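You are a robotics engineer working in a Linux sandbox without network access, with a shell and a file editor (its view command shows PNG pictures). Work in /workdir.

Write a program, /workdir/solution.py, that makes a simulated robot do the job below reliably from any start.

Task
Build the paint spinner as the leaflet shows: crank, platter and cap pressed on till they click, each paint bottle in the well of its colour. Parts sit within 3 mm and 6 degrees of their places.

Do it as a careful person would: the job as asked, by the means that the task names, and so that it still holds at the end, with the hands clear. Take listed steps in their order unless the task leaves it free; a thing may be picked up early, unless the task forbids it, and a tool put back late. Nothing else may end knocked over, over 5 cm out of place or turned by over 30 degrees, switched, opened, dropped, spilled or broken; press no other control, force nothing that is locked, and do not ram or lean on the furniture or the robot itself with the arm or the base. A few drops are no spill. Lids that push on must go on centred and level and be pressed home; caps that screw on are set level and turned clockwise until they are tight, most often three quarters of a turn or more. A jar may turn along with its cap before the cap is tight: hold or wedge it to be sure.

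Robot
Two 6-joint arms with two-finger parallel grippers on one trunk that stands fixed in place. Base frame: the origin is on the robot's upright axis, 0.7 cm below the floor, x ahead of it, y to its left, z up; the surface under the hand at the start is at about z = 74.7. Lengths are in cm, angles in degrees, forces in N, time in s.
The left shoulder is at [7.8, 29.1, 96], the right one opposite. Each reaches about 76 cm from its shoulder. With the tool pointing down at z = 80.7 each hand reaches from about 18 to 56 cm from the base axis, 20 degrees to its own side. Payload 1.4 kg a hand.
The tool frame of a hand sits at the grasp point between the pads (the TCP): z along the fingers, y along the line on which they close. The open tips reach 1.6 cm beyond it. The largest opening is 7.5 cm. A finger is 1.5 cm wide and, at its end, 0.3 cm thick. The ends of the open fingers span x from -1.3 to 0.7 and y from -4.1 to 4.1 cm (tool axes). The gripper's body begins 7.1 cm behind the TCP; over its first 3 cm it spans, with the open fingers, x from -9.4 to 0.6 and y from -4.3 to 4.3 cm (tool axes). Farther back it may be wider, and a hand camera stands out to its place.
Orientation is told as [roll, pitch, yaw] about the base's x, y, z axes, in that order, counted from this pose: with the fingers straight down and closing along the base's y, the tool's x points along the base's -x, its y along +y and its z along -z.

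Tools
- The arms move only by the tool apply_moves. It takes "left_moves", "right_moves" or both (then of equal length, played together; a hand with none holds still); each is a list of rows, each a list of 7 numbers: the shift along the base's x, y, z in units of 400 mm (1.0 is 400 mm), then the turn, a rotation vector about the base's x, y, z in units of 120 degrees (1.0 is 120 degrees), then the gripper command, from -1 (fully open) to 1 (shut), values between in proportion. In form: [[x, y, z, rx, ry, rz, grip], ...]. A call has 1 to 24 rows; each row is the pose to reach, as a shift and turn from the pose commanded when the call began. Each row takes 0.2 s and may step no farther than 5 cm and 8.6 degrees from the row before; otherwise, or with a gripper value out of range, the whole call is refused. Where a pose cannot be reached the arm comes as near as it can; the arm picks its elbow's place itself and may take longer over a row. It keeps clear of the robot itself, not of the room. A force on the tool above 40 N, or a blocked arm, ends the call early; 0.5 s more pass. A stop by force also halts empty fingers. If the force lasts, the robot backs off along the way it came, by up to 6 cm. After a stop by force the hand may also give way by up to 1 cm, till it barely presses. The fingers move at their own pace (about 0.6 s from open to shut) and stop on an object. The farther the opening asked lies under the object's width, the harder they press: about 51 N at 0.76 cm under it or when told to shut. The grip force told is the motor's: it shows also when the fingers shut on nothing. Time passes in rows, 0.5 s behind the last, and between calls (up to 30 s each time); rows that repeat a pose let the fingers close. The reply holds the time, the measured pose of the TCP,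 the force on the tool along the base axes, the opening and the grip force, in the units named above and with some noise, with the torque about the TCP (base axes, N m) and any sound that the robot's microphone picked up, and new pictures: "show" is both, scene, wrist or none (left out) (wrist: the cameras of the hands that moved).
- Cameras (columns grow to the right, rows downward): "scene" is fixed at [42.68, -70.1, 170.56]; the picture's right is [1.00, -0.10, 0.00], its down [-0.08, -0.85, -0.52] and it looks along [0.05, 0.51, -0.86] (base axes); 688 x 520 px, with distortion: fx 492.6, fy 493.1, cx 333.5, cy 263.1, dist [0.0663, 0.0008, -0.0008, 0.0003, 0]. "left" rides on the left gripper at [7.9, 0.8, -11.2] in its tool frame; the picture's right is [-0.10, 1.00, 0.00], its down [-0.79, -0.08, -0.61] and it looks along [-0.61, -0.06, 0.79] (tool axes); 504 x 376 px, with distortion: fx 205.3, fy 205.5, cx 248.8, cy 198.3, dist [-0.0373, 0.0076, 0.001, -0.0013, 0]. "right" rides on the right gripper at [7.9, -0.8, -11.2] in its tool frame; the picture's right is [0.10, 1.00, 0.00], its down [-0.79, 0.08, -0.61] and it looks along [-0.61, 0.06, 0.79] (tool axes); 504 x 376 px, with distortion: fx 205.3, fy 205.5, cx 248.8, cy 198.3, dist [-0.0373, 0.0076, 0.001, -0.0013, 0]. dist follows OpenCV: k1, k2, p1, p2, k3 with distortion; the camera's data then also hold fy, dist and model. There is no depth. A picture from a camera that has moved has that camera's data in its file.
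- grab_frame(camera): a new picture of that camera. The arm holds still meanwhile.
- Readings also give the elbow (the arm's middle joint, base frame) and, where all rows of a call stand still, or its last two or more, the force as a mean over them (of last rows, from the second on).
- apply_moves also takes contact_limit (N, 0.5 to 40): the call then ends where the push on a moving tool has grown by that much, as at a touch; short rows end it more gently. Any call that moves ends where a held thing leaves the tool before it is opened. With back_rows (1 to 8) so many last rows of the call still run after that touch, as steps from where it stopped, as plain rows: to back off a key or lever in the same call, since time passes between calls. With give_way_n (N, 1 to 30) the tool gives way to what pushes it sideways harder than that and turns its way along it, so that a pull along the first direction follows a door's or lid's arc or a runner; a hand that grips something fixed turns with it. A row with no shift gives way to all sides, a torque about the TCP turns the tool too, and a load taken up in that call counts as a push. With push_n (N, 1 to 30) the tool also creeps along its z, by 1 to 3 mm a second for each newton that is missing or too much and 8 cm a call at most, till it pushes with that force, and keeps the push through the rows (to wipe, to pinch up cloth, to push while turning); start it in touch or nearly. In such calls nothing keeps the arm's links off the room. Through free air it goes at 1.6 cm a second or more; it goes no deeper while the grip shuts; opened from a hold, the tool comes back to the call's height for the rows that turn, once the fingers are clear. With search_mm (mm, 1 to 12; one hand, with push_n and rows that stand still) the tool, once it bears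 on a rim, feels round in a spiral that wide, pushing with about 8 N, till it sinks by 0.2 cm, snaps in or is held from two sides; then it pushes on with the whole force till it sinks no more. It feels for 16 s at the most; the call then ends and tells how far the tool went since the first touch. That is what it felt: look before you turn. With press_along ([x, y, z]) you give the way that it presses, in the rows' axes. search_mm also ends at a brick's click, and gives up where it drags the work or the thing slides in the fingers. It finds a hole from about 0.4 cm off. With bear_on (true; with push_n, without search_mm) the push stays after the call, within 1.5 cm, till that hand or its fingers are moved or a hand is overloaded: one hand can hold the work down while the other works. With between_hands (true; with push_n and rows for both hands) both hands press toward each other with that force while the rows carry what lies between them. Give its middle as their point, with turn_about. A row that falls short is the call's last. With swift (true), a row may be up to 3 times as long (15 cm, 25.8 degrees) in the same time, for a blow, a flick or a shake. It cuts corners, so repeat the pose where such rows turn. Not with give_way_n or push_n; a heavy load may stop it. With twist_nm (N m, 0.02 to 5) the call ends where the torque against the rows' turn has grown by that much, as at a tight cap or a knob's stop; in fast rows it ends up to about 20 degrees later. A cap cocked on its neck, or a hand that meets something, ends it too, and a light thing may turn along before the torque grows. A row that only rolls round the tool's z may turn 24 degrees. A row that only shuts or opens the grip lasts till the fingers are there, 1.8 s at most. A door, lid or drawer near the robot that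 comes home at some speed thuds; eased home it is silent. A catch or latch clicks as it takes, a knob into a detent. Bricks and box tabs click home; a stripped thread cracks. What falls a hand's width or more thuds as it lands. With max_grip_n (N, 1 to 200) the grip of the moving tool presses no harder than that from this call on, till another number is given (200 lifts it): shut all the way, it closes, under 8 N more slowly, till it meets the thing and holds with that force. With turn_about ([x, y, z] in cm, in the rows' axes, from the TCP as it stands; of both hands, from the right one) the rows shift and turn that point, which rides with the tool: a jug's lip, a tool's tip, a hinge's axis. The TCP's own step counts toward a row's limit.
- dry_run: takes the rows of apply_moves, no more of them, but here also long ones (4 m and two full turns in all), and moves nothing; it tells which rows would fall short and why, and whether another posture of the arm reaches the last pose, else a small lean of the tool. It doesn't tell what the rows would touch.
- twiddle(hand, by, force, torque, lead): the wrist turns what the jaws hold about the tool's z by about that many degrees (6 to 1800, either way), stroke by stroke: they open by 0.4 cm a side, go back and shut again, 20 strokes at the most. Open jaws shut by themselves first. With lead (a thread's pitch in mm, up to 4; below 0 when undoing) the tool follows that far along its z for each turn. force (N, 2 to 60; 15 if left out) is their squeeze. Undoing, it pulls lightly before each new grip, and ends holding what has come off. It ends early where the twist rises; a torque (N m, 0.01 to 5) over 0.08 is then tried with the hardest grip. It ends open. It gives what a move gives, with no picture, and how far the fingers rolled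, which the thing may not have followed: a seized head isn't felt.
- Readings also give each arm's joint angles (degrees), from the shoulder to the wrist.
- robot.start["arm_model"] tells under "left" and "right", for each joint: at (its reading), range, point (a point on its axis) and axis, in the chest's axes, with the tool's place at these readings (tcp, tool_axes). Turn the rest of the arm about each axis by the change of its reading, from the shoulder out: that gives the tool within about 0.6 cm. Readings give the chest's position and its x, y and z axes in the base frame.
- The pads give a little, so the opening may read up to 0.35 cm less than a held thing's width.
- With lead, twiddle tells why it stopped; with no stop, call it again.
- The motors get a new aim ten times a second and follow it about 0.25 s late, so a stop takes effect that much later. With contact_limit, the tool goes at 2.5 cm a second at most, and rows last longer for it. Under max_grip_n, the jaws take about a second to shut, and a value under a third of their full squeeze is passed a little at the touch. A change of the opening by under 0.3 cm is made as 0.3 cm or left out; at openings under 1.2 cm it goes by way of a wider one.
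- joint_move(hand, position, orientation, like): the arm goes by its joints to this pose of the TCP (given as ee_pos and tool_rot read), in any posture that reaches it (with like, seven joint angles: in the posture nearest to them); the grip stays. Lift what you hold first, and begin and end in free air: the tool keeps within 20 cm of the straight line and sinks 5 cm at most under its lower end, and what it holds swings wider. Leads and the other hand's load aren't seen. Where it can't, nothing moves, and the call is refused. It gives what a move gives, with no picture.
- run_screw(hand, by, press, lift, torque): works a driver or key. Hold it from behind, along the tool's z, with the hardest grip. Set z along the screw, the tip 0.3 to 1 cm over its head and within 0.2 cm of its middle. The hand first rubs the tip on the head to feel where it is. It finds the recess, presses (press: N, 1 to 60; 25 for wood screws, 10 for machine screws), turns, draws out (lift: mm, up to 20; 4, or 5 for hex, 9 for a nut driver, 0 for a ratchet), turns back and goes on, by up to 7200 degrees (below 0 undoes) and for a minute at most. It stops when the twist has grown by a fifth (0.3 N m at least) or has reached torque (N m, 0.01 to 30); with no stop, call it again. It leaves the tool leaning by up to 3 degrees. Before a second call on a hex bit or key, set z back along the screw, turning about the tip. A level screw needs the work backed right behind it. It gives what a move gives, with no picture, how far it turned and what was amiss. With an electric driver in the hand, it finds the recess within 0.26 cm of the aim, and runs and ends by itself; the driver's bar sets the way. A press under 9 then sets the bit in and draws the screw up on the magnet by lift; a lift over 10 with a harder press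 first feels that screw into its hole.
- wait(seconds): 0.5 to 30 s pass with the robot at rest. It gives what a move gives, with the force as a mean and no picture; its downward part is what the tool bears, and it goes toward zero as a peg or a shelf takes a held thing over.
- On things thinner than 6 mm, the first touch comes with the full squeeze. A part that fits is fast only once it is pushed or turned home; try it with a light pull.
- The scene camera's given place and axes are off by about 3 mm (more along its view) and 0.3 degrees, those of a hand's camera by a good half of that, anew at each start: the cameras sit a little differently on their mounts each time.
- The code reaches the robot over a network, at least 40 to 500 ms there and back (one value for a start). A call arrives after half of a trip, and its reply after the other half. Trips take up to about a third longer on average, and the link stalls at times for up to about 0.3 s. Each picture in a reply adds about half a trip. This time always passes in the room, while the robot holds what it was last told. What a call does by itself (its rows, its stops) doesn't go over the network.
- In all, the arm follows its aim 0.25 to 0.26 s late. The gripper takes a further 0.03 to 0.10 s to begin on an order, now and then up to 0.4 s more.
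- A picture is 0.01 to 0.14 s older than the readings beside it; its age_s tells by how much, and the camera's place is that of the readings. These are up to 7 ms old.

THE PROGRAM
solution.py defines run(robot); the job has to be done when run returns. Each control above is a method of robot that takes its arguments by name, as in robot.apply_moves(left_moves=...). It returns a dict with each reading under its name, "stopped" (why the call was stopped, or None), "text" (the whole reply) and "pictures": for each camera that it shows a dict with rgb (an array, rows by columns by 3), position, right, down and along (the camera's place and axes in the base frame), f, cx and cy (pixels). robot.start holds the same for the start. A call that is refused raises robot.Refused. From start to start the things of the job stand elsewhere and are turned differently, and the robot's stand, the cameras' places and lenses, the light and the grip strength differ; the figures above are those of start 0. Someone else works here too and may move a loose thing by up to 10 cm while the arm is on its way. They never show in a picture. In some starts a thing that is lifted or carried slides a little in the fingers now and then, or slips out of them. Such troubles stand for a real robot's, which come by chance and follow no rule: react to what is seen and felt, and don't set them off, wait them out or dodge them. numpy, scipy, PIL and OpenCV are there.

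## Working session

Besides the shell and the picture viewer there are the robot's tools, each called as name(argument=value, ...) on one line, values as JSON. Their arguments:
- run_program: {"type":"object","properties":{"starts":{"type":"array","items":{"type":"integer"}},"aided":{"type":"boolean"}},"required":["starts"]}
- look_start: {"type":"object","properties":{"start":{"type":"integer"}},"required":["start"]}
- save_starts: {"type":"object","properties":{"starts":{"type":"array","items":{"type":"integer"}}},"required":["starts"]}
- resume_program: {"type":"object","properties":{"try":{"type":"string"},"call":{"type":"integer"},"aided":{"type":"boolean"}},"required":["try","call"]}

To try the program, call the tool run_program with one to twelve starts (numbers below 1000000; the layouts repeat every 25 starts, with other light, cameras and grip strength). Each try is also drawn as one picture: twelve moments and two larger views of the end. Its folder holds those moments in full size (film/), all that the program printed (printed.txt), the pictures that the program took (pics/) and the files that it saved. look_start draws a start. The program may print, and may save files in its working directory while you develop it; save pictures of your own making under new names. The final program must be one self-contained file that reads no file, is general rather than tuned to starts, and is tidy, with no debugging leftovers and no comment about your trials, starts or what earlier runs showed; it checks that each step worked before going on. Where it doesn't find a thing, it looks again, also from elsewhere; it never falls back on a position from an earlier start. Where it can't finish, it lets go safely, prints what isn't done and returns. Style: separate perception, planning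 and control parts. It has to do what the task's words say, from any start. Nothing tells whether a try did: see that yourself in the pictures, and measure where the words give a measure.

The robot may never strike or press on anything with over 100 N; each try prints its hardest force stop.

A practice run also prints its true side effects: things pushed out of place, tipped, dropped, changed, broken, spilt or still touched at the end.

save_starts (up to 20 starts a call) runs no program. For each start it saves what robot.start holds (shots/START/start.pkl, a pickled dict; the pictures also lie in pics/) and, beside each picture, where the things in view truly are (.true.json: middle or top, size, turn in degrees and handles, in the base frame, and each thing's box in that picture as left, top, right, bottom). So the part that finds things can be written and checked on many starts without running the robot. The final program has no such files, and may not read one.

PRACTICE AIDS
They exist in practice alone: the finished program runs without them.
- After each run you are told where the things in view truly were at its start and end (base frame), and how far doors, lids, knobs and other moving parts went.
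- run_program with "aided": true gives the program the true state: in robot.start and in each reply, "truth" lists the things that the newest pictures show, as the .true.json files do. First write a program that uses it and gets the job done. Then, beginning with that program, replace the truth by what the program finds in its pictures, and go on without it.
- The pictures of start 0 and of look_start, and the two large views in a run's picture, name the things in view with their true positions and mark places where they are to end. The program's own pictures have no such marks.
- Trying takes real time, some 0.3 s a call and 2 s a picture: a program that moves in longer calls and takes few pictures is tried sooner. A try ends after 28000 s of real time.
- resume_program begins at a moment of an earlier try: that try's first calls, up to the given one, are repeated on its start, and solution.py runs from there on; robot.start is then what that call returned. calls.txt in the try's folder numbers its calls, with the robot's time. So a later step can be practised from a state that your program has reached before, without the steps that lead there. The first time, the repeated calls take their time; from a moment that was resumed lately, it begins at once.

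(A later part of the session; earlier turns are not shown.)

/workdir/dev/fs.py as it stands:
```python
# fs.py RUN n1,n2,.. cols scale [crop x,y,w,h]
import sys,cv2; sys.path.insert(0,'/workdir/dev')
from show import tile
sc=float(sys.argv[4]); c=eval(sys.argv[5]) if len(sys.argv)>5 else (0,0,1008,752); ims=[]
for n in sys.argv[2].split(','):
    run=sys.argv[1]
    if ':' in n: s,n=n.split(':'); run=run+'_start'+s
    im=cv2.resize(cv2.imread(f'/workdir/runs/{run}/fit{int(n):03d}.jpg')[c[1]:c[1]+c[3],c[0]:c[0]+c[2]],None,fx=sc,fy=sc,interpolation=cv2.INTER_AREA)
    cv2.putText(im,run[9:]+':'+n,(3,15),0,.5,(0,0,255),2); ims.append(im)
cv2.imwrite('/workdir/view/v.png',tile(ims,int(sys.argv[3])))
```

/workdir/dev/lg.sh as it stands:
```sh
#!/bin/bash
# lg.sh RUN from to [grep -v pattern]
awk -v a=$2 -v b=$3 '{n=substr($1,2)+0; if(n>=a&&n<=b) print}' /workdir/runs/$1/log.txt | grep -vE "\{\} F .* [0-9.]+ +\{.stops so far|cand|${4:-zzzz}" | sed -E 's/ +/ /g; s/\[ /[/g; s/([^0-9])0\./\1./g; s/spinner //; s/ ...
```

```bash
cd /workdir && grep -E "  \. " runs/029_start21/log.txt | grep -E "row|FORCE" | grep -v "out of reach" | sed -E 's/ +/ /g' | cut -c1-200 | head -20; dev/lg.sh 029_start21 86 162 "max_grip|track|base base|push_n': [123]\}" 170 | head -40
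```

```text
[95 157s] . r 1 [ 0.44 -0.17 -0.74] {} F [0.2, -0.9, 11.7] gap 0.05 3.00 row 1 (right hand): the force on the tool passed its limit at 48 N (the readings are from 
[96 159s] . r 1 [ 0.46 -0.3 -1.07] {} F [0.6, -0.5, 15.1] gap 0.03 1.80 row 1 (right hand): the force on the tool passed its limit at 43 N (the readings are from 
[111 186s] . r 1 [ 0.39 -0.24 -0.72] {} F [-1.6, 0.2, 14.3] gap 0.07 3.10 row 1 (right hand): the force on the tool passed its limit at 56 N (the readings are from 
[113 188s] . r 1 [ 1.05 -0.45 -0.62] {} F [-1.2, 0.6, 15.2] gap 0.00 0.00 row 1 (right hand): the force on the tool passed its limit at 54 N (the readings are from 
[126 214s] . r 1 [ 0.48 -0.21 -0.8 ] {} F [-0.9, 0.4, 13.1] gap 0.00 0.10 row 1 (right hand): the force on the tool passed its limit at 56 N (the readings are from 
[127 215s] . r 1 [ 0.84 -0.22 -1.13] {} F [-1.2, -1.4, 12.7] gap 0.00 0.10 row 1 (right hand): the force on the tool passed its limit at 42 N (the readings are from 
[86] fit#21 base base .86 428 err [-.02 -.29 .44] tilt .2/0 yaw -.7
[86] ON BASE [.02 .04 -.03] .10 105.16 T [-.05 .06 . ] tilt 0 yaw -4
[86] ===== yellow gear
[89] touch yellow gear right 5.00 (array([-27.76, 18.76, 135.71, 22.23, -.67, -3.32]), np.float64(39.288867976784786))
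[95] . r 1 [.44 -.17 -.74] {} F [.2, -.9, 11.7] gap .05 3.00 row 1 (right hand): the force on the tool passed its limit at 48 N (the readings are from 
[96] . r 1 [.46 -.3 -1.07] {} F [.6, -.5, 15.1] gap .03 1.80 row 1 (right hand): the force on the tool passed its limit at 43 N (the readings are from 
[99] wipe [3.04 -1.73 -. ] [2.06 -1.17 .25] [-.33 -.74 . ]
[100] wipe [3.04 -1.73 -. ] [5.28 -2.94 -.34] [-1.73 -3.05 . ]
[105] touch yellow gear right 5.00 (array([-28.27, 21.41, 130.55, 24.73, -.62, -2.81]), np.float64(44.44749447167567))
[111] . r 1 [.39 -.24 -.72] {} F [-1.6, .2, 14.3] gap .07 3.10 row 1 (right hand): the force on the tool passed its limit at 56 N (the readings are from 
[113] . r 1 [1.05 -.45 -.62] {} F [-1.2, .6, 15.2] gap .00 .00 row 1 (right hand): the force on the tool passed its limit at 54 N (the readings are from 
[115] wipe [3.03 -1.75 -. ] [2.49 -1.42 -. ] [-.19 -.12 -. ]
[116] wipe [3.03 -1.75 -. ] [4.82 -2.74 -1.5 ] [-.26 -.43 -. ]
[120] touch yellow gear right 5.00 (array([-28.94, 20.84, 132.5 , 23.35, -.56, -2.14]), np.float64(42.496128742554475))
[126] . r 1 [.48 -.21 -.8 ] {} F [-.9, .4, 13.1] gap .00 .10 row 1 (right hand): the force on the tool passed its limit at 56 N (the readings are from 
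[127] . r 1 [.84 -.22 -1.13] {} F [-1.2, -1.4, 12.7] gap .00 .10 row 1 (right hand): the force on the tool passed its limit at 42 N (the readings are from 
[130] wipe [3.01 -1.79 -. ] [3.33 -1.86 .15] [-1.7 -4. -.27]
[131] wipe [3.01 -1.79 -. ] [5.64 -3.14 -.02] [-1.76 -5.24 -.33]
[136] fit#35 lost yellow gear .04 83 err [-4.47 1.19 -1.52] tilt 170.8/11 yaw -7.4
[136] plan yellow gear right .35 slant 15.98 [-29. 19. 134. 15. -8. -41.] [. . 2.05] 3.53 None
[138] plan yellow gear right -.65 slant 15.62 [-30. 18. 134. 15. -7. -39.] [. . 2.05] 3.53 None
[145] fit#38 held.8 yellow gear .96 119 err [-.32 -.32 .16] tilt 9.8/10 yaw 8.9
[145] held change [.16 -.06 -.07] [-.04 -.66 -.59]
[148] fit#39 held.05 yellow gear .85 121 err [-.01 -.15 .34] tilt .0/0 yaw -8.6
[148] fit#40 held.8 yellow gear .84 118 err [. -.13 .32] tilt .4/0 yaw -8.5
[148] fit#41 held3.0 yellow gear .84 117 err [. -.13 .32] tilt .3/0 yaw -8.5
[148] fit#42 base base .81 333 err [-. -.14 .39] tilt .2/0 yaw -.4
[150] fit#43 held.05 yellow gear .83 120 err [-. -.16 .43] tilt .4/1 yaw 8.8
[150] fit#44 held.8 yellow gear .84 113 err [-. -.16 .43] tilt .4/1 yaw 8.7
[150] fit#45 held3.0 yellow gear .85 120 err [-. -.15 .42] tilt .4/1 yaw 8.7
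[150] fit#46 base base .83 350 err [. -.09 .47] tilt .2/0 yaw -.4
[154] hover [. .02 2.73]
[159] fit#47 held.05 yellow gear .85 115 err [-.15 -.05 .24] tilt .6/1 yaw -8.8
[159] fit#48 held.8 yellow gear .80 117 err [-.14 -.04 .24] tilt .8/1 yaw -8.6
[159] fit#49 held3.0 yellow gear .84 114 err [-.14 -.05 .24] tilt .6/1 yaw -8.5
[159] fit#50 base base .73 365 err [-.1 -.06 .36] tilt .2/0 yaw -.4
[159] seen [-.02 .01 -. ] T [.01 .07 . ] tilt 1 yaw 127
[162] fit#51 base base .82 352 err [-.04 -.02 .49] tilt .2/0 yaw -.3
[162] ON BASE [-.06 . .01] .17 -115.31 T [.01 .07 . ] tilt 0 yaw 127
[162] ===== blue gear
```

```bash
cd /workdir && grep -E "yellow gear" runs/029_start21/log.txt | sed -E 's/ +/ /g' | cut -c1-150 | head -32; sed -n 85,125p src/c_model.py; python dev/fs.py 029_start21 23,25,29 3 0.6
```

```text
[46 68s] cand yellow gear 7 [ 26.05 -41.41 75.21] 0.74 118 0.97 0.78
[46 68s] cand yellow gear 7 [ 25.93 -41.45 76.3 ] 0.88 95 0.96 0.82
[46 68s] cand yellow gear 7 [ 25.91 -41.45 76.25] 0.87 90 0.96 0.79
[46 68s] cmp yellow gear err [-0.26 -0.48 -1.21] tilt 168.5/9 yaw -8.2
[86 142s] ===== yellow gear
[89 150s] fit#23 track yellow gear 0.85 85 err [-0.03 -0.53 -1.74] tilt 169.7/9 yaw -8.0
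[89 150s] touch yellow gear right 5.00 (array([-27.76, 18.76, 135.71, 22.23, -0.67, -3.32]), np.float64(39.288867976784786))
[91 152s] fit#25 track yellow gear 0.74 141 err [-0.16 -0.46 -1.64] tilt 172.6/9 yaw 8.8
[105 178s] fit#27 track yellow gear 0.86 78 err [-0. -0.45 -1.65] tilt 168.8/13 yaw -8.2
[105 178s] touch yellow gear right 5.00 (array([-28.27, 21.41, 130.55, 24.73, -0.62, -2.81]), np.float64(44.44749447167567))
[107 180s] fit#29 track yellow gear 0.77 140 err [ 0.02 -0.42 -1.62] tilt 168.8/13 yaw -8.8
[120 206s] fit#31 track yellow gear 0.86 92 err [ 0.05 -0.61 -1.85] tilt 168.3/11 yaw 8.8
[120 206s] touch yellow gear right 5.00 (array([-28.94, 20.84, 132.5 , 23.35, -0.56, -2.14]), np.float64(42.496128742554475))
[122 208s] fit#33 track yellow gear 0.77 144 err [-0.06 -0.5 -1.7 ] tilt 170.7/11 yaw 8.5
[136 235s] fit#35 lost yellow gear 0.04 83 err [-4.47 1.19 -1.52] tilt 170.8/11 yaw -7.4
[136 235s] cand yellow gear 0 [ 31.38 -44.21 74.95] 0.91 57 0.98 0.97
[136 235s] cand yellow gear 0 [ 31.27 -44.32 76.08] 0.86 71 0.98 0.80
[136 235s] cand yellow gear 0 [ 31.24 -44.3 76.11] 0.91 66 0.98 0.85
[136 235s] plan yellow gear right 0.35 slant 15.98 [-29. 19. 134. 15. -8. -41.] [0. 0. 2.05] 3.53 None
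[138 238s] fit#37 track yellow gear 0.96 106 err [-0.38 -0.48 0.14] tilt 10.4/11 yaw 8.5
[138 238s] plan yellow gear right -0.65 slant 15.62 [-30. 18. 134. 15. -7. -39.] [0. 0. 2.05] 3.53 None
[145 248s] fit#38 held0.8 yellow gear 0.96 119 err [-0.32 -0.32 0.16] tilt 9.8/10 yaw 8.9
[148 255s] fit#39 held0.05 yellow gear 0.85 121 err [-0.01 -0.15 0.34] tilt 0.0/0 yaw -8.6
[148 255s] fit#40 held0.8 yellow gear 0.84 118 err [ 0. -0.13 0.32] tilt 0.4/0 yaw -8.5
[148 255s] fit#41 held3.0 yellow gear 0.84 117 err [ 0. -0.13 0.32] tilt 0.3/0 yaw -8.5
[150 257s] fit#43 held0.05 yellow gear 0.83 120 err [-0. -0.16 0.43] tilt 0.4/1 yaw 8.8
[150 257s] fit#44 held0.8 yellow gear 0.84 113 err [-0. -0.16 0.43] tilt 0.4/1 yaw 8.7
[150 257s] fit#45 held3.0 yellow gear 0.85 120 err [-0. -0.15 0.42] tilt 0.4/1 yaw 8.7
[159 268s] fit#47 held0.05 yellow gear 0.85 115 err [-0.15 -0.05 0.24] tilt 0.6/1 yaw -8.8
[159 268s] fit#48 held0.8 yellow gear 0.80 117 err [-0.14 -0.04 0.24] tilt 0.8/1 yaw -8.6
[159 268s] fit#49 held3.0 yellow gear 0.84 114 err [-0.14 -0.05 0.24] tilt 0.6/1 yaw -8.5
[162 273s] fit#52 track yellow gear 0.86 113 err [-0.09 0.05 0.37] tilt 0.4/0 yaw -8.6
                 ("white", lathe([(0, 6.8), (0.43, 6.8), (0.19, 8.4), (0, 8.4)], count=12)))


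class Kind:
    """A thing's shape, its telling colour, the turn that maps it on itself, and the ways it can rest."""

    def __init__(self, shape, colour, period, *tipped):
        self.shape, self.colour, self.period = shape, colour, period
        self.round = period < 90
        self.anchor = shape.points[shape.colours == COLOUR_INDEX[colour]].mean(0)
        self.stances = [pose(rot(turn), -EZ * (shape.points @ rot(turn)[2]).min()) for turn in (EZ * 0, *tipped)]


KINDS = {
    BASE: Kind(base_shape(), "yellow", 360),
    "red gear": Kind(gear_shape("red", [(1.124, 0.243), (1.5, 0.202), (1.772, 0.078)],
                                rod(0.78, 0.91, 5.33), rod(0.58, 5.33, 6.6, bevel=0.1)), "red", 36, EY * 102),
    "yellow gear": Kind(gear_shape("yellow", [(2.619, 0.258), (3.0, 0.204), (3.27, 0.077)],
                                   rod(0.865, 0.91, 2.67)), "yellow", 18, EY * 144, EY * 180),
    "blue gear": Kind(gear_shape("blue", [(3.534, 0.259), (3.9, 0.2), (4.18, 0.086)],
                                 rod(0.878, 0.91, 4.33), rod(0.576, 4.33, 5.81, bevel=0.1)), "blue", 360 / 26, EY * 126),
    BRIDGE: Kind(bridge_shape(), "green", 360),
    CRANK: Kind(crank_shape(), "orange", 360, EX * 90, EX * -90),
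    GUARD: Kind(guard_shape(), "white", 0),
    PLATTER: Kind(platter_shape(), "black", 0),
    CARD: Kind(Shape(("white", tube(0.955, 5.0, 0, 0.145, count=48))), "white", 0),
    CAP: Kind(Shape(("purple", lathe([(0, 0), (1.365, 0), (1.202, 2.3), (0.893, 2.7), (0, 2.7)]))),
              "purple", 0, EY * 94, EY * 180),
    **{name: Kind(bottle_shape(name.split()[0]), name.split()[0], 0, EY * 90) for name in BOTTLES},
    "gear board": Kind(board_shape(13, [(-8.5, 9.5, 0.3, 2.2), (-1.3, 9, 0.3, 2.2), (7.3, 8.5, 0.3, 2.2), (-10, -9, 0.5, 1.8)],
                                   [(-6.9, -9, 0.5, 1, 2.2), (-9, -0.5, 1, 2, 2.0), (9, -0.5, 1, 2, 2.0)]), "wood", 360),
    "bowl board": Kind(board_shape(13.5, [(-6, -8, 0.5, 1.8), (6.8, 6.5, 0.5, 1.8), (6.8, -6, 1.5, 3.0), (6.8, -6, 0.45, 4.0)]),
                       "wood", 360),
}

# How high above the table a thing's foot is first sought, and how unsure that is.
RESTING_HEIGHT = {BASE: (0.0, 0.8), BRIDGE: (2.0, 0.8), CARD: (3.0, 1.0), **{board: (0.0, 0.2) for board in BOARDS}}

# A finger's cross sections from root to tip: z, x of the slanted edge, thickness, relief of the inner face.
FINGER = np.array([(-7, -9.4, 2.6, 0.3), (-5.5, -9.4, 2.45, 0.27), (-4, -6.5, 1.93, 0.21), (-2, -4.2, 1.12, 0.14),
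                   (-1, -2.94, 0.712, 0.1), (0.3, -1.9, 0.506, 0.05), (1.6, -0.5, 0.274, 0.0)])
```

View /workdir/view/v.png

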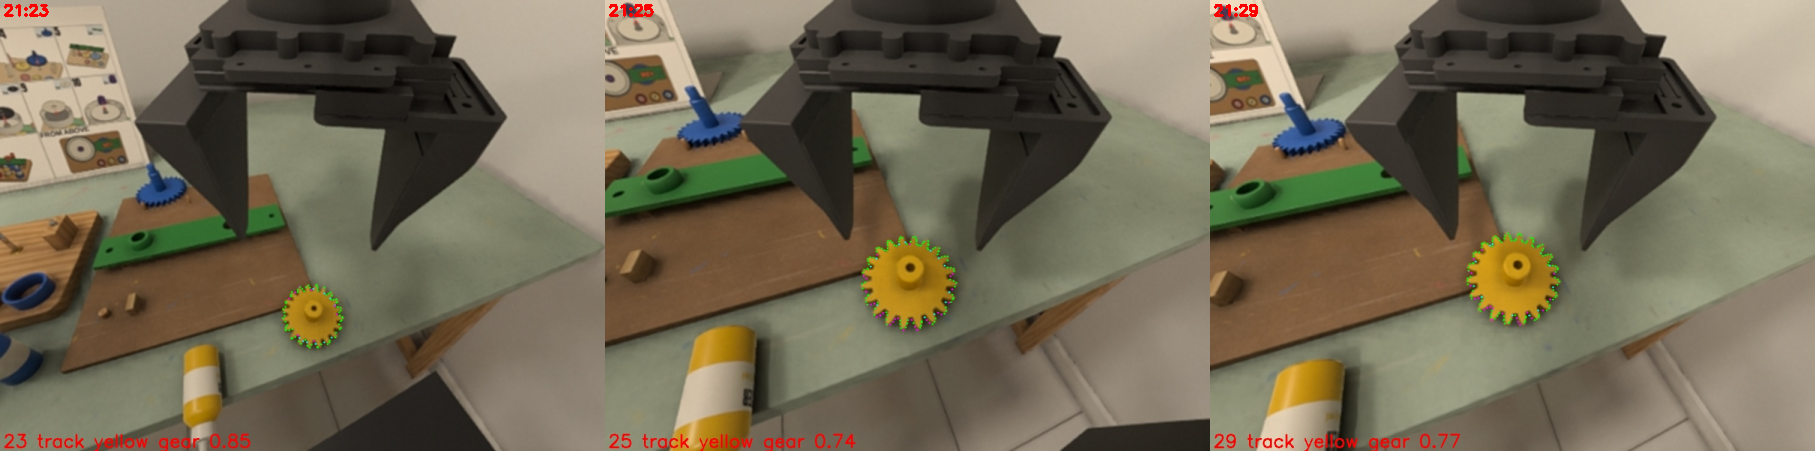

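```bash
cd /workdir && dev/lg.sh 029_start14 135 175 "max_grip|track|push_n': [123]\}|bridge way" 150 | head -34; echo ...; dev/lg.sh 029_start14 224 265 "max_grip|track|push_n': [123]\}|bridge way|base base" 150 | head -24
```

```text
[135] fit#54 base base .88 390 err [-.02 -.17 .41] tilt .2/0 yaw -.3
[135] ON BASE [-.04 .08 -.05] .17 108.55 T [-. .02 . ] tilt 0 yaw -43
[135] ===== gear bridge
[135] plan gear bridge right 3.29 slant 30.52 [-4. 49. 83. 54. 29. 100.] [-1. . .28] 6.76 None
[138] fit#57 lost black platter .67 42 err [.25 .03 -.32] tilt 3.6/0 yaw .0
[138] plan gear bridge right 2.25 slant 29.76 [-3. 49. 82. 52. 28. 97.] [-1. . .28] 6.76 None
[149] fit#58 held.8 gear bridge .93 200 err [-.56 -.28 .08] tilt .9/0 yaw -.6
[149] held change [-.13 -.03 -.04] [3.11 .16 -1.81]
[151] fit#59 held.05 gear bridge .91 201 err [-.06 -.19 .23] tilt .4/0 yaw -.0
[151] fit#60 base base .87 204 err [-.16 -.15 .23] tilt .2/0 yaw -.1
[153] fit#61 held.05 gear bridge .88 201 err [-.08 -.06 .28] tilt .4/1 yaw .0
[153] fit#62 held.8 gear bridge .90 202 err [-.08 -.06 .28] tilt .4/1 yaw .0
[153] fit#63 held3.0 gear bridge .89 202 err [-.08 -.06 .28] tilt .4/1 yaw .0
[153] fit#64 base base .86 243 err [-.09 -.01 .38] tilt .2/0 yaw .0
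[155] hover [.33 -.73 3.85]
[158] fit#65 held.05 gear bridge .91 202 err [-.08 -.01 .17] tilt 1.7/2 yaw -.7
[158] fit#66 base base .84 265 err [-.12 .01 .27] tilt .4/0 yaw .0
[158] seen [-.09 -.58 3.6 ] T [-.1 -.58 3.12] tilt 2 yaw 1
[161] fit#67 held.05 gear bridge .89 202 err [-.03 .01 .23] tilt .3/0 yaw -.0
[161] fit#68 held.8 gear bridge .88 202 err [-.03 .01 .23] tilt .2/0 yaw -.0
[161] fit#69 held3.0 gear bridge .88 206 err [-.03 .02 .23] tilt .3/0 yaw -.0
[161] fit#70 base base .85 251 err [-.07 .02 .3 ] tilt .2/0 yaw .1
[163] hover [.45 -.83 3.76]
[165] fit#71 held.05 gear bridge .92 202 err [-.06 -.03 .28] tilt .3/0 yaw .1
[165] fit#72 base base .83 252 err [-.1 .02 .3 ] tilt .3/0 yaw .1
[165] seen [.45 -.82 3.76] T [.37 -.83 3.62] tilt 0 yaw 0
[169] fit#73 held.05 gear bridge .91 202 err [-.04 -. .33] tilt .6/1 yaw .1
[169] fit#74 base base .84 252 err [-.09 .12 .4 ] tilt .1/0 yaw .1
[170] hover [.38 -.86 3.86]
[173] fit#75 held.05 gear bridge .91 204 err [-.11 .05 .24] tilt .7/1 yaw -.7
[173] fit#76 base base .84 257 err [-.13 .02 .32] tilt .5/0 yaw .1
[173] seen [-.03 -.71 3.72] T [-.01 -.69 3.42] tilt 1 yaw 1
...
[224] fit#115 held.05 gear bridge .88 199 err [-.05 .05 .24] tilt .1/0 yaw .0
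[224] fit#116 held.8 gear bridge .87 202 err [-.06 .05 .24] tilt .2/0 yaw .0
[224] fit#117 held3.0 gear bridge .87 202 err [-.06 .05 .24] tilt .3/0 yaw .0
[224] fit#118 base base .83 253 err [-.12 .04 .33] tilt .2/0 yaw .1
[224] seen [.48 -.9 3.79] T [.46 -.94 3.72] tilt 0 yaw 0
[224] TROUBLE the gear bridge does not go onto its seat
[235] plan gear bridge right 4.04 slant 19.72 [-9. 55. 77. 52. 18. -77.] [-1. . .28] 6.76 None
[238] plan gear bridge right 3.04 slant 19.35 [-9. 54. 79. 51. 18. -77.] [-1. . .28] 6.76 None
[250] fit#122 held.8 gear bridge .77 235 err [-.7 -.01 .17] tilt 2.6/0 yaw -.2
[250] fit#123 held3.0 gear bridge .77 231 err [-.71 -.01 .15] tilt 2.4/0 yaw -.2
[252] fit#124 held.05 gear bridge .77 234 err [-.08 .05 .38] tilt .9/1 yaw -.5
[252] fit#125 held.8 gear bridge .77 240 err [-.07 .06 .45] tilt 2.3/1 yaw -.4
[252] fit#126 held3.0 gear bridge .76 233 err [-.07 .06 .45] tilt 2.2/1 yaw -.4
[252] fit#127 base base .95 265 err [-.17 . .39] tilt .4/0 yaw -.1
[254] fit#128 held.05 gear bridge .76 241 err [.02 -.06 .5 ] tilt .5/2 yaw -.8
[254] fit#129 held.8 gear bridge .77 237 err [.03 -.05 .58] tilt 1.6/2 yaw -.7
[254] fit#130 held3.0 gear bridge .78 235 err [.03 -.06 .56] tilt 1.4/2 yaw -.7
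[254] fit#131 base base .96 258 err [-.08 -.08 .43] tilt .4/0 yaw -.2
[256] hover [-.03 .08 4.16]
[261] fit#132 held.05 gear bridge .80 212 err [-.11 . .2 ] tilt .9/2 yaw -.1
[261] fit#133 held.8 gear bridge .80 215 err [-.11 -. .24] tilt .7/2 yaw -.2
[261] fit#134 held3.0 gear bridge .81 210 err [-.1 -. .24] tilt .8/2 yaw -.2
[261] fit#135 base base .96 316 err [-.18 -.06 .26] tilt .2/0 yaw -.1
[261] seen [-.03 -.02 .23] T [.05 -.1 .02] tilt 2 yaw 0
```

```bash
cd /workdir && dev/lg.sh 029_start19 397 472 "max_grip|track|push_n': [12]\}|bridge way|base base" 170 | head -50; echo ...; dev/lg.sh 029_start5 518 548 "max_grip|track|bridge way|base base" 200 | head -24; sed -n 14,32p src/c_model.py
```

```text
[397] fit#162 base base .93 300 err [-.18 -.43 .64] tilt .1/0 yaw -.3
[397] ON BASE [.03 .05 -.06] 1.49 59.48 T [.01 -.03 . ] tilt 0 yaw -80
[397] ===== blue paint bottle
[397] plan blue paint bottle right .01 slant 8.22 [14. 14. 139. 25. -1. -7.] [. . 4.4] 4.82 None
[400] plan blue paint bottle right -.77 slant 8.62 [15. 13. 140. 25. -3. -8.] [. . 4.4] 4.82 None
[407] fit#166 held.8 blue paint bottle .88 136 err [-1.1 -.26 .73] tilt 1.9/0 yaw .0
[407] fit#167 held3.0 blue paint bottle .90 138 err [-1.15 -.26 .79] tilt 1.5/0 yaw -.0
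[407] held change [.4 .03 -.64] [.12 .36 .21]
[409] fit#168 held.05 blue paint bottle .86 131 err [-.08 -.29 -.03] tilt .3/1 yaw .0
[409] fit#169 held.8 blue paint bottle .90 135 err [-.15 -.32 .05] tilt .3/1 yaw .0
[409] fit#170 held3.0 blue paint bottle .85 140 err [-.18 -.34 .09] tilt .4/1 yaw .0
[409] fit#171 base base .87 366 err [-.36 -.35 .27] tilt .4/0 yaw .1
[411] fit#172 held.05 blue paint bottle .89 123 err [-.3 -.34 -.05] tilt .8/1 yaw -.0
[411] fit#173 held.8 blue paint bottle .87 127 err [-.34 -.37 .01] tilt .8/1 yaw -.0
[411] fit#174 held3.0 blue paint bottle .87 127 err [-.35 -.38 .03] tilt .7/1 yaw .0
[411] fit#175 base base .91 374 err [-.56 -.4 .31] tilt .4/0 yaw .2
[415] hover [-.05 -.01 1.95]
[416] . r 4 [. . .] {'push_n': 3} F [-.9, -.7, .5] gap 2.86 16.70 
[417] . r 9 [. . .] {'push_n': 3} F [.7, -.1, 4.0] gap 2.86 16.60 
[418] . r 7 [. . .] {'push_n': 3} F [.8, .9, 4.1] gap 2.86 17.00 
[419] fit#176 held.05 blue paint bottle .87 111 err [-.27 -.32 . ] tilt .9/1 yaw -.0
[419] fit#177 held.8 blue paint bottle .85 115 err [-.34 -.37 .12] tilt .6/1 yaw .0
[419] fit#178 held3.0 blue paint bottle .84 120 err [-.35 -.38 .13] tilt .5/1 yaw -.0
[419] fit#179 base base .91 340 err [-.57 -.39 .31] tilt .4/0 yaw .3
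[419] seen [.1 -.25 1.38] T [.19 -.44 1.6 ] tilt 1 yaw -8
[420] . r 2 [. . .] {'push_n': 8, 'search_mm': 4} F [4.3, 1.8, 9.7] gap 2.86 16.80 {'the right tool went since the first touch': '[.38, .14, -.37]'}
[422] fit#180 held.05 blue paint bottle .19 112 err [-.46 -.53 -.2 ] tilt 3.4/13 yaw -.0
[422] fit#181 held.8 blue paint bottle .62 117 err [-.51 -.57 .22] tilt 14.9/13 yaw .0
[422] fit#182 held3.0 blue paint bottle .62 119 err [-.55 -.59 .28] tilt 14.8/13 yaw .0
[422] fit#183 base base .83 374 err [-.75 -.61 .17] tilt .8/0 yaw .3
[422] seen [-.18 .44 1.07] T [.06 -.04 1.1 ] tilt 13 yaw -8
[426] fit#184 held.05 blue paint bottle .19 124 err [-.21 -.45 -.23] tilt 1.0/18 yaw .0
[426] fit#185 held.8 blue paint bottle .64 119 err [-.23 -.49 .21] tilt 18.8/18 yaw -.0
[426] fit#186 held3.0 blue paint bottle .64 123 err [-.23 -.49 .2 ] tilt 19.0/18 yaw .0
[426] fit#187 base base .90 340 err [-.37 -.61 .32] tilt .4/0 yaw -.2
[429] hover [.13 -.31 1.4 ]
[430] . r 4 [. . .] {'push_n': 3} F [-1.6, -.8, .3] gap 2.86 16.50 
[431] . r 6 [. . .] {'push_n': 3} F [2.7, .2, 4.0] gap 2.86 16.20 
[432] fit#188 held.05 blue paint bottle .19 111 err [-.36 -.53 -.19] tilt .4/17 yaw -.0
[432] fit#189 held.8 blue paint bottle .66 122 err [-.36 -.54 .2 ] tilt 18.8/17 yaw -.0
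[432] fit#190 held3.0 blue paint bottle .63 123 err [-.38 -.56 .22] tilt 18.8/17 yaw .0
[432] held change [1.24 -.05 -.83] [.63 18.59 .37]
[432] fit#191 base base .91 323 err [-.48 -.58 .31] tilt .5/0 yaw .0
[432] seen [.92 -1.23 1.68] T [.18 -.24 1.1 ] tilt 17 yaw -8
[433] . r 2 [. . .] {'push_n': 8, 'search_mm': 4} F [4.9, 4.2, 8.0] gap 2.86 16.90 {'the right tool went since the first touch': '[.54, .31, -.51]'}
[435] fit#192 held.05 blue paint bottle .15 117 err [-.61 -.87 -.14] tilt 14.0/26 yaw .0
[435] fit#193 held.8 blue paint bottle .57 119 err [-.57 -.86 .24] tilt 28.4/26 yaw -.0
[435] fit#194 held3.0 blue paint bottle .55 121 err [-.57 -.86 .24] tilt 28.6/26 yaw -.0
[435] TROUBLE the blue paint bottle is not seen in the hand
[448] plan blue paint bottle right .00 slant 9.78 [49. 49. 78. 49. -1. -4.] [. . 4.4] 4.82 None
...
[518] fit#213 held.05 red paint bottle .78 88 err [-.04 .16 .12] tilt .3/1 yaw -.0
[518] fit#214 held.8 red paint bottle .77 87 err [-.05 .16 .13] tilt .5/1 yaw -.0
[518] fit#215 held3.0 red paint bottle .76 84 err [-.09 .12 .18] tilt .6/1 yaw -.0
[518] fit#216 base base .88 339 err [-.22 .07 .33] tilt .0/0 yaw -.7
[518] seen [-.02 .07 -.05] T [. -.1 . ] tilt 1 yaw -113
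[521] fit#217 base base .92 298 err [-.08 -.03 .38] tilt .0/0 yaw -.8
[521] ON BASE [-.02 .06 -.05] .32 128.09 T [. . .] tilt 0 yaw -113
[521] ===== orange crank
[522] fit#219 base base .93 300 err [-.08 -.03 .38] tilt .0/0 yaw -.8
[522] ON BASE [-. .12 -.1 ] 1.25 -5.90 T [1.3 -.22 .05] tilt 0 yaw -7
[525] fit#221 base base .91 312 err [. -.17 .26] tilt .4/0 yaw -1.1
[525] ON BASE [.01 -.01 .01] .66 -5.95 T [1.3 -.22 .05] tilt 0 yaw -7
[532] fit#223 base base .92 308 err [.03 -.16 .32] tilt .4/0 yaw -1.0
[532] ON BASE [-.05 -.01 -.07] .17 -5.15 T [1.3 -.22 .05] tilt 0 yaw -6
[539] fit#225 base base .90 312 err [.01 -.14 .36] tilt .4/0 yaw -.9
[539] ON BASE [-.04 -.02 -.05] .20 -4.78 T [1.3 -.22 .05] tilt 0 yaw -5
[546] fit#227 base base .87 297 err [-.01 -.12 .34] tilt .5/0 yaw -.9
[546] ON BASE [-.04 -.01 -.06] .42 -4.87 T [1.3 -.22 .05] tilt 0 yaw -5
DECK, BOARD_TOP = 2.0, 0.8
AXLE_Y, WELL_Y = 2.52, -6.2
AXLE_X = {"red": -6.0, "yellow": -1.445, "blue": 5.5}
AXLE_TOP = {"red": 6.1, "yellow": 4.5, "blue": 6.1}
WELL_X = {"red": 1.0, "yellow": 6.0, "blue": 11.0}
POST_X, POST_TOP = (-10.0, 11.62), 4.98
TEETH = {"red gear": 10, "yellow gear": 20, "blue gear": 26}
COLLAR_X, KNOB_X = -6.83, 2.92

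# Where the foot of each part belongs on the base.
SEATS = {
    **{name: vec(AXLE_X[name.split()[0]], AXLE_Y, 2.1) for name in GEARS},
    BRIDGE: vec(np.mean(POST_X), AXLE_Y, POST_TOP),
    CRANK: vec(AXLE_X["blue"], AXLE_Y, 6.45),
    **{name: vec(AXLE_X["red"], AXLE_Y, z) for name, z in ((GUARD, 5.55), (PLATTER, 7.35), (CARD, 9.15), (CAP, 9.3))},
    **{name: vec(WELL_X[name.split()[0]], WELL_Y, DECK) for name in BOTTLES},
}
```

```bash
cd /workdir/runs && for d in 0[12][0-9]_start*; do [ -f $d/log.txt ] && awk -v d=$d '/=====/{p=$4" "$5} /seen \[/ && p ~ /paint/ {printf "%s %s %s\n", d, p, $0}' $d/log.txt; done | sed -E 's/\[ +/[/g; s/ +/ /g; s/ \]/]/g' | python3 -c "
import sys,re,numpy as np
R=[]
for l in sys.stdin:
    m=re.search(r'seen \[(.*?)\] T \[(.*?)\] tilt (\d+)',l)
    if not m: continue
    a=np.array(m[1].split(),float); t=np.array(m[2].split(),float); R.append([*a,*t])
    if a[2]>.45 or t[2]>.45: print(l.strip()[:130])
R=np.array(R); print(len(R),(R[:,:3]-R[:,3:]).mean(0),(R[:,:3]-R[:,3:]).std(0))
"; grep -n "well\|WELL" ../src/c_model.py; cd ..; grep -E "^\[(52[5-9]|53[0-9]) " runs/029_start5/log.txt | grep -v fit# | sed -E 's/ +/ /g' | cut -c1-200; sed -n 526,539p runs/029_start5/calls.txt
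```

```text
017_start14 red paint [407 612s] seen [-0.04 0.12 1.26] T [-0.05 -0.04 1.1] tilt 2 yaw -179
029_start19 blue paint [419 640s] seen [0.1 -0.25 1.38] T [0.19 -0.44 1.6] tilt 1 yaw -8
029_start19 blue paint [422 659s] seen [-0.18 0.44 1.07] T [0.06 -0.04 1.1] tilt 13 yaw -8
029_start19 blue paint [432 668s] seen [0.92 -1.23 1.68] T [0.18 -0.24 1.1] tilt 17 yaw -8
90 [-0.07888889  0.10911111 -0.08488889] [0.13968571 0.15143495 0.10652328]
15:AXLE_Y, WELL_Y = 2.52, -6.2
18:WELL_X = {"red": 1.0, "yellow": 6.0, "blue": 11.0}
29:    **{name: vec(WELL_X[name.split()[0]], WELL_Y, DECK) for name in BOTTLES},
39:                   (colour, tube(1.632, 1.932, DECK, DECK + 1.62, (WELL_X[colour], WELL_Y), 32))]
[525 879s] ON BASE [ 0.01 -0.01 0.01] 0.66 -5.95 T [ 1.3 -0.22 0.05] tilt 0 yaw -7
[526 881s] . r 3 [0. 0. 0.] {'max_grip_n': 200} F [2.8, 0.5, 0.7] gap 0.00 41.00 
[532 889s] ON BASE [-0.05 -0.01 -0.07] 0.17 -5.15 T [ 1.3 -0.22 0.05] tilt 0 yaw -6
[533 891s] . r 3 [0. 0. 0.] {'max_grip_n': 200} F [-1.2, -0.3, -0.7] gap 0.00 39.80 
[539 899s] ON BASE [-0.04 -0.02 -0.05] 0.20 -4.78 T [ 1.3 -0.22 0.05] tilt 0 yaw -5
526 881.0 s apply_moves
527 881.8 s apply_moves
528 883.5 s apply_moves
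529 885.3 s apply_moves
530 887.2 s apply_moves
531 888.8 s apply_moves
532 888.8 s grab_frame
533 890.9 s apply_moves
534 891.8 s apply_moves
535 893.6 s apply_moves
536 895.4 s apply_moves
537 897.2 s apply_moves
538 898.8 s apply_moves
539 898.9 s grab_frame
```

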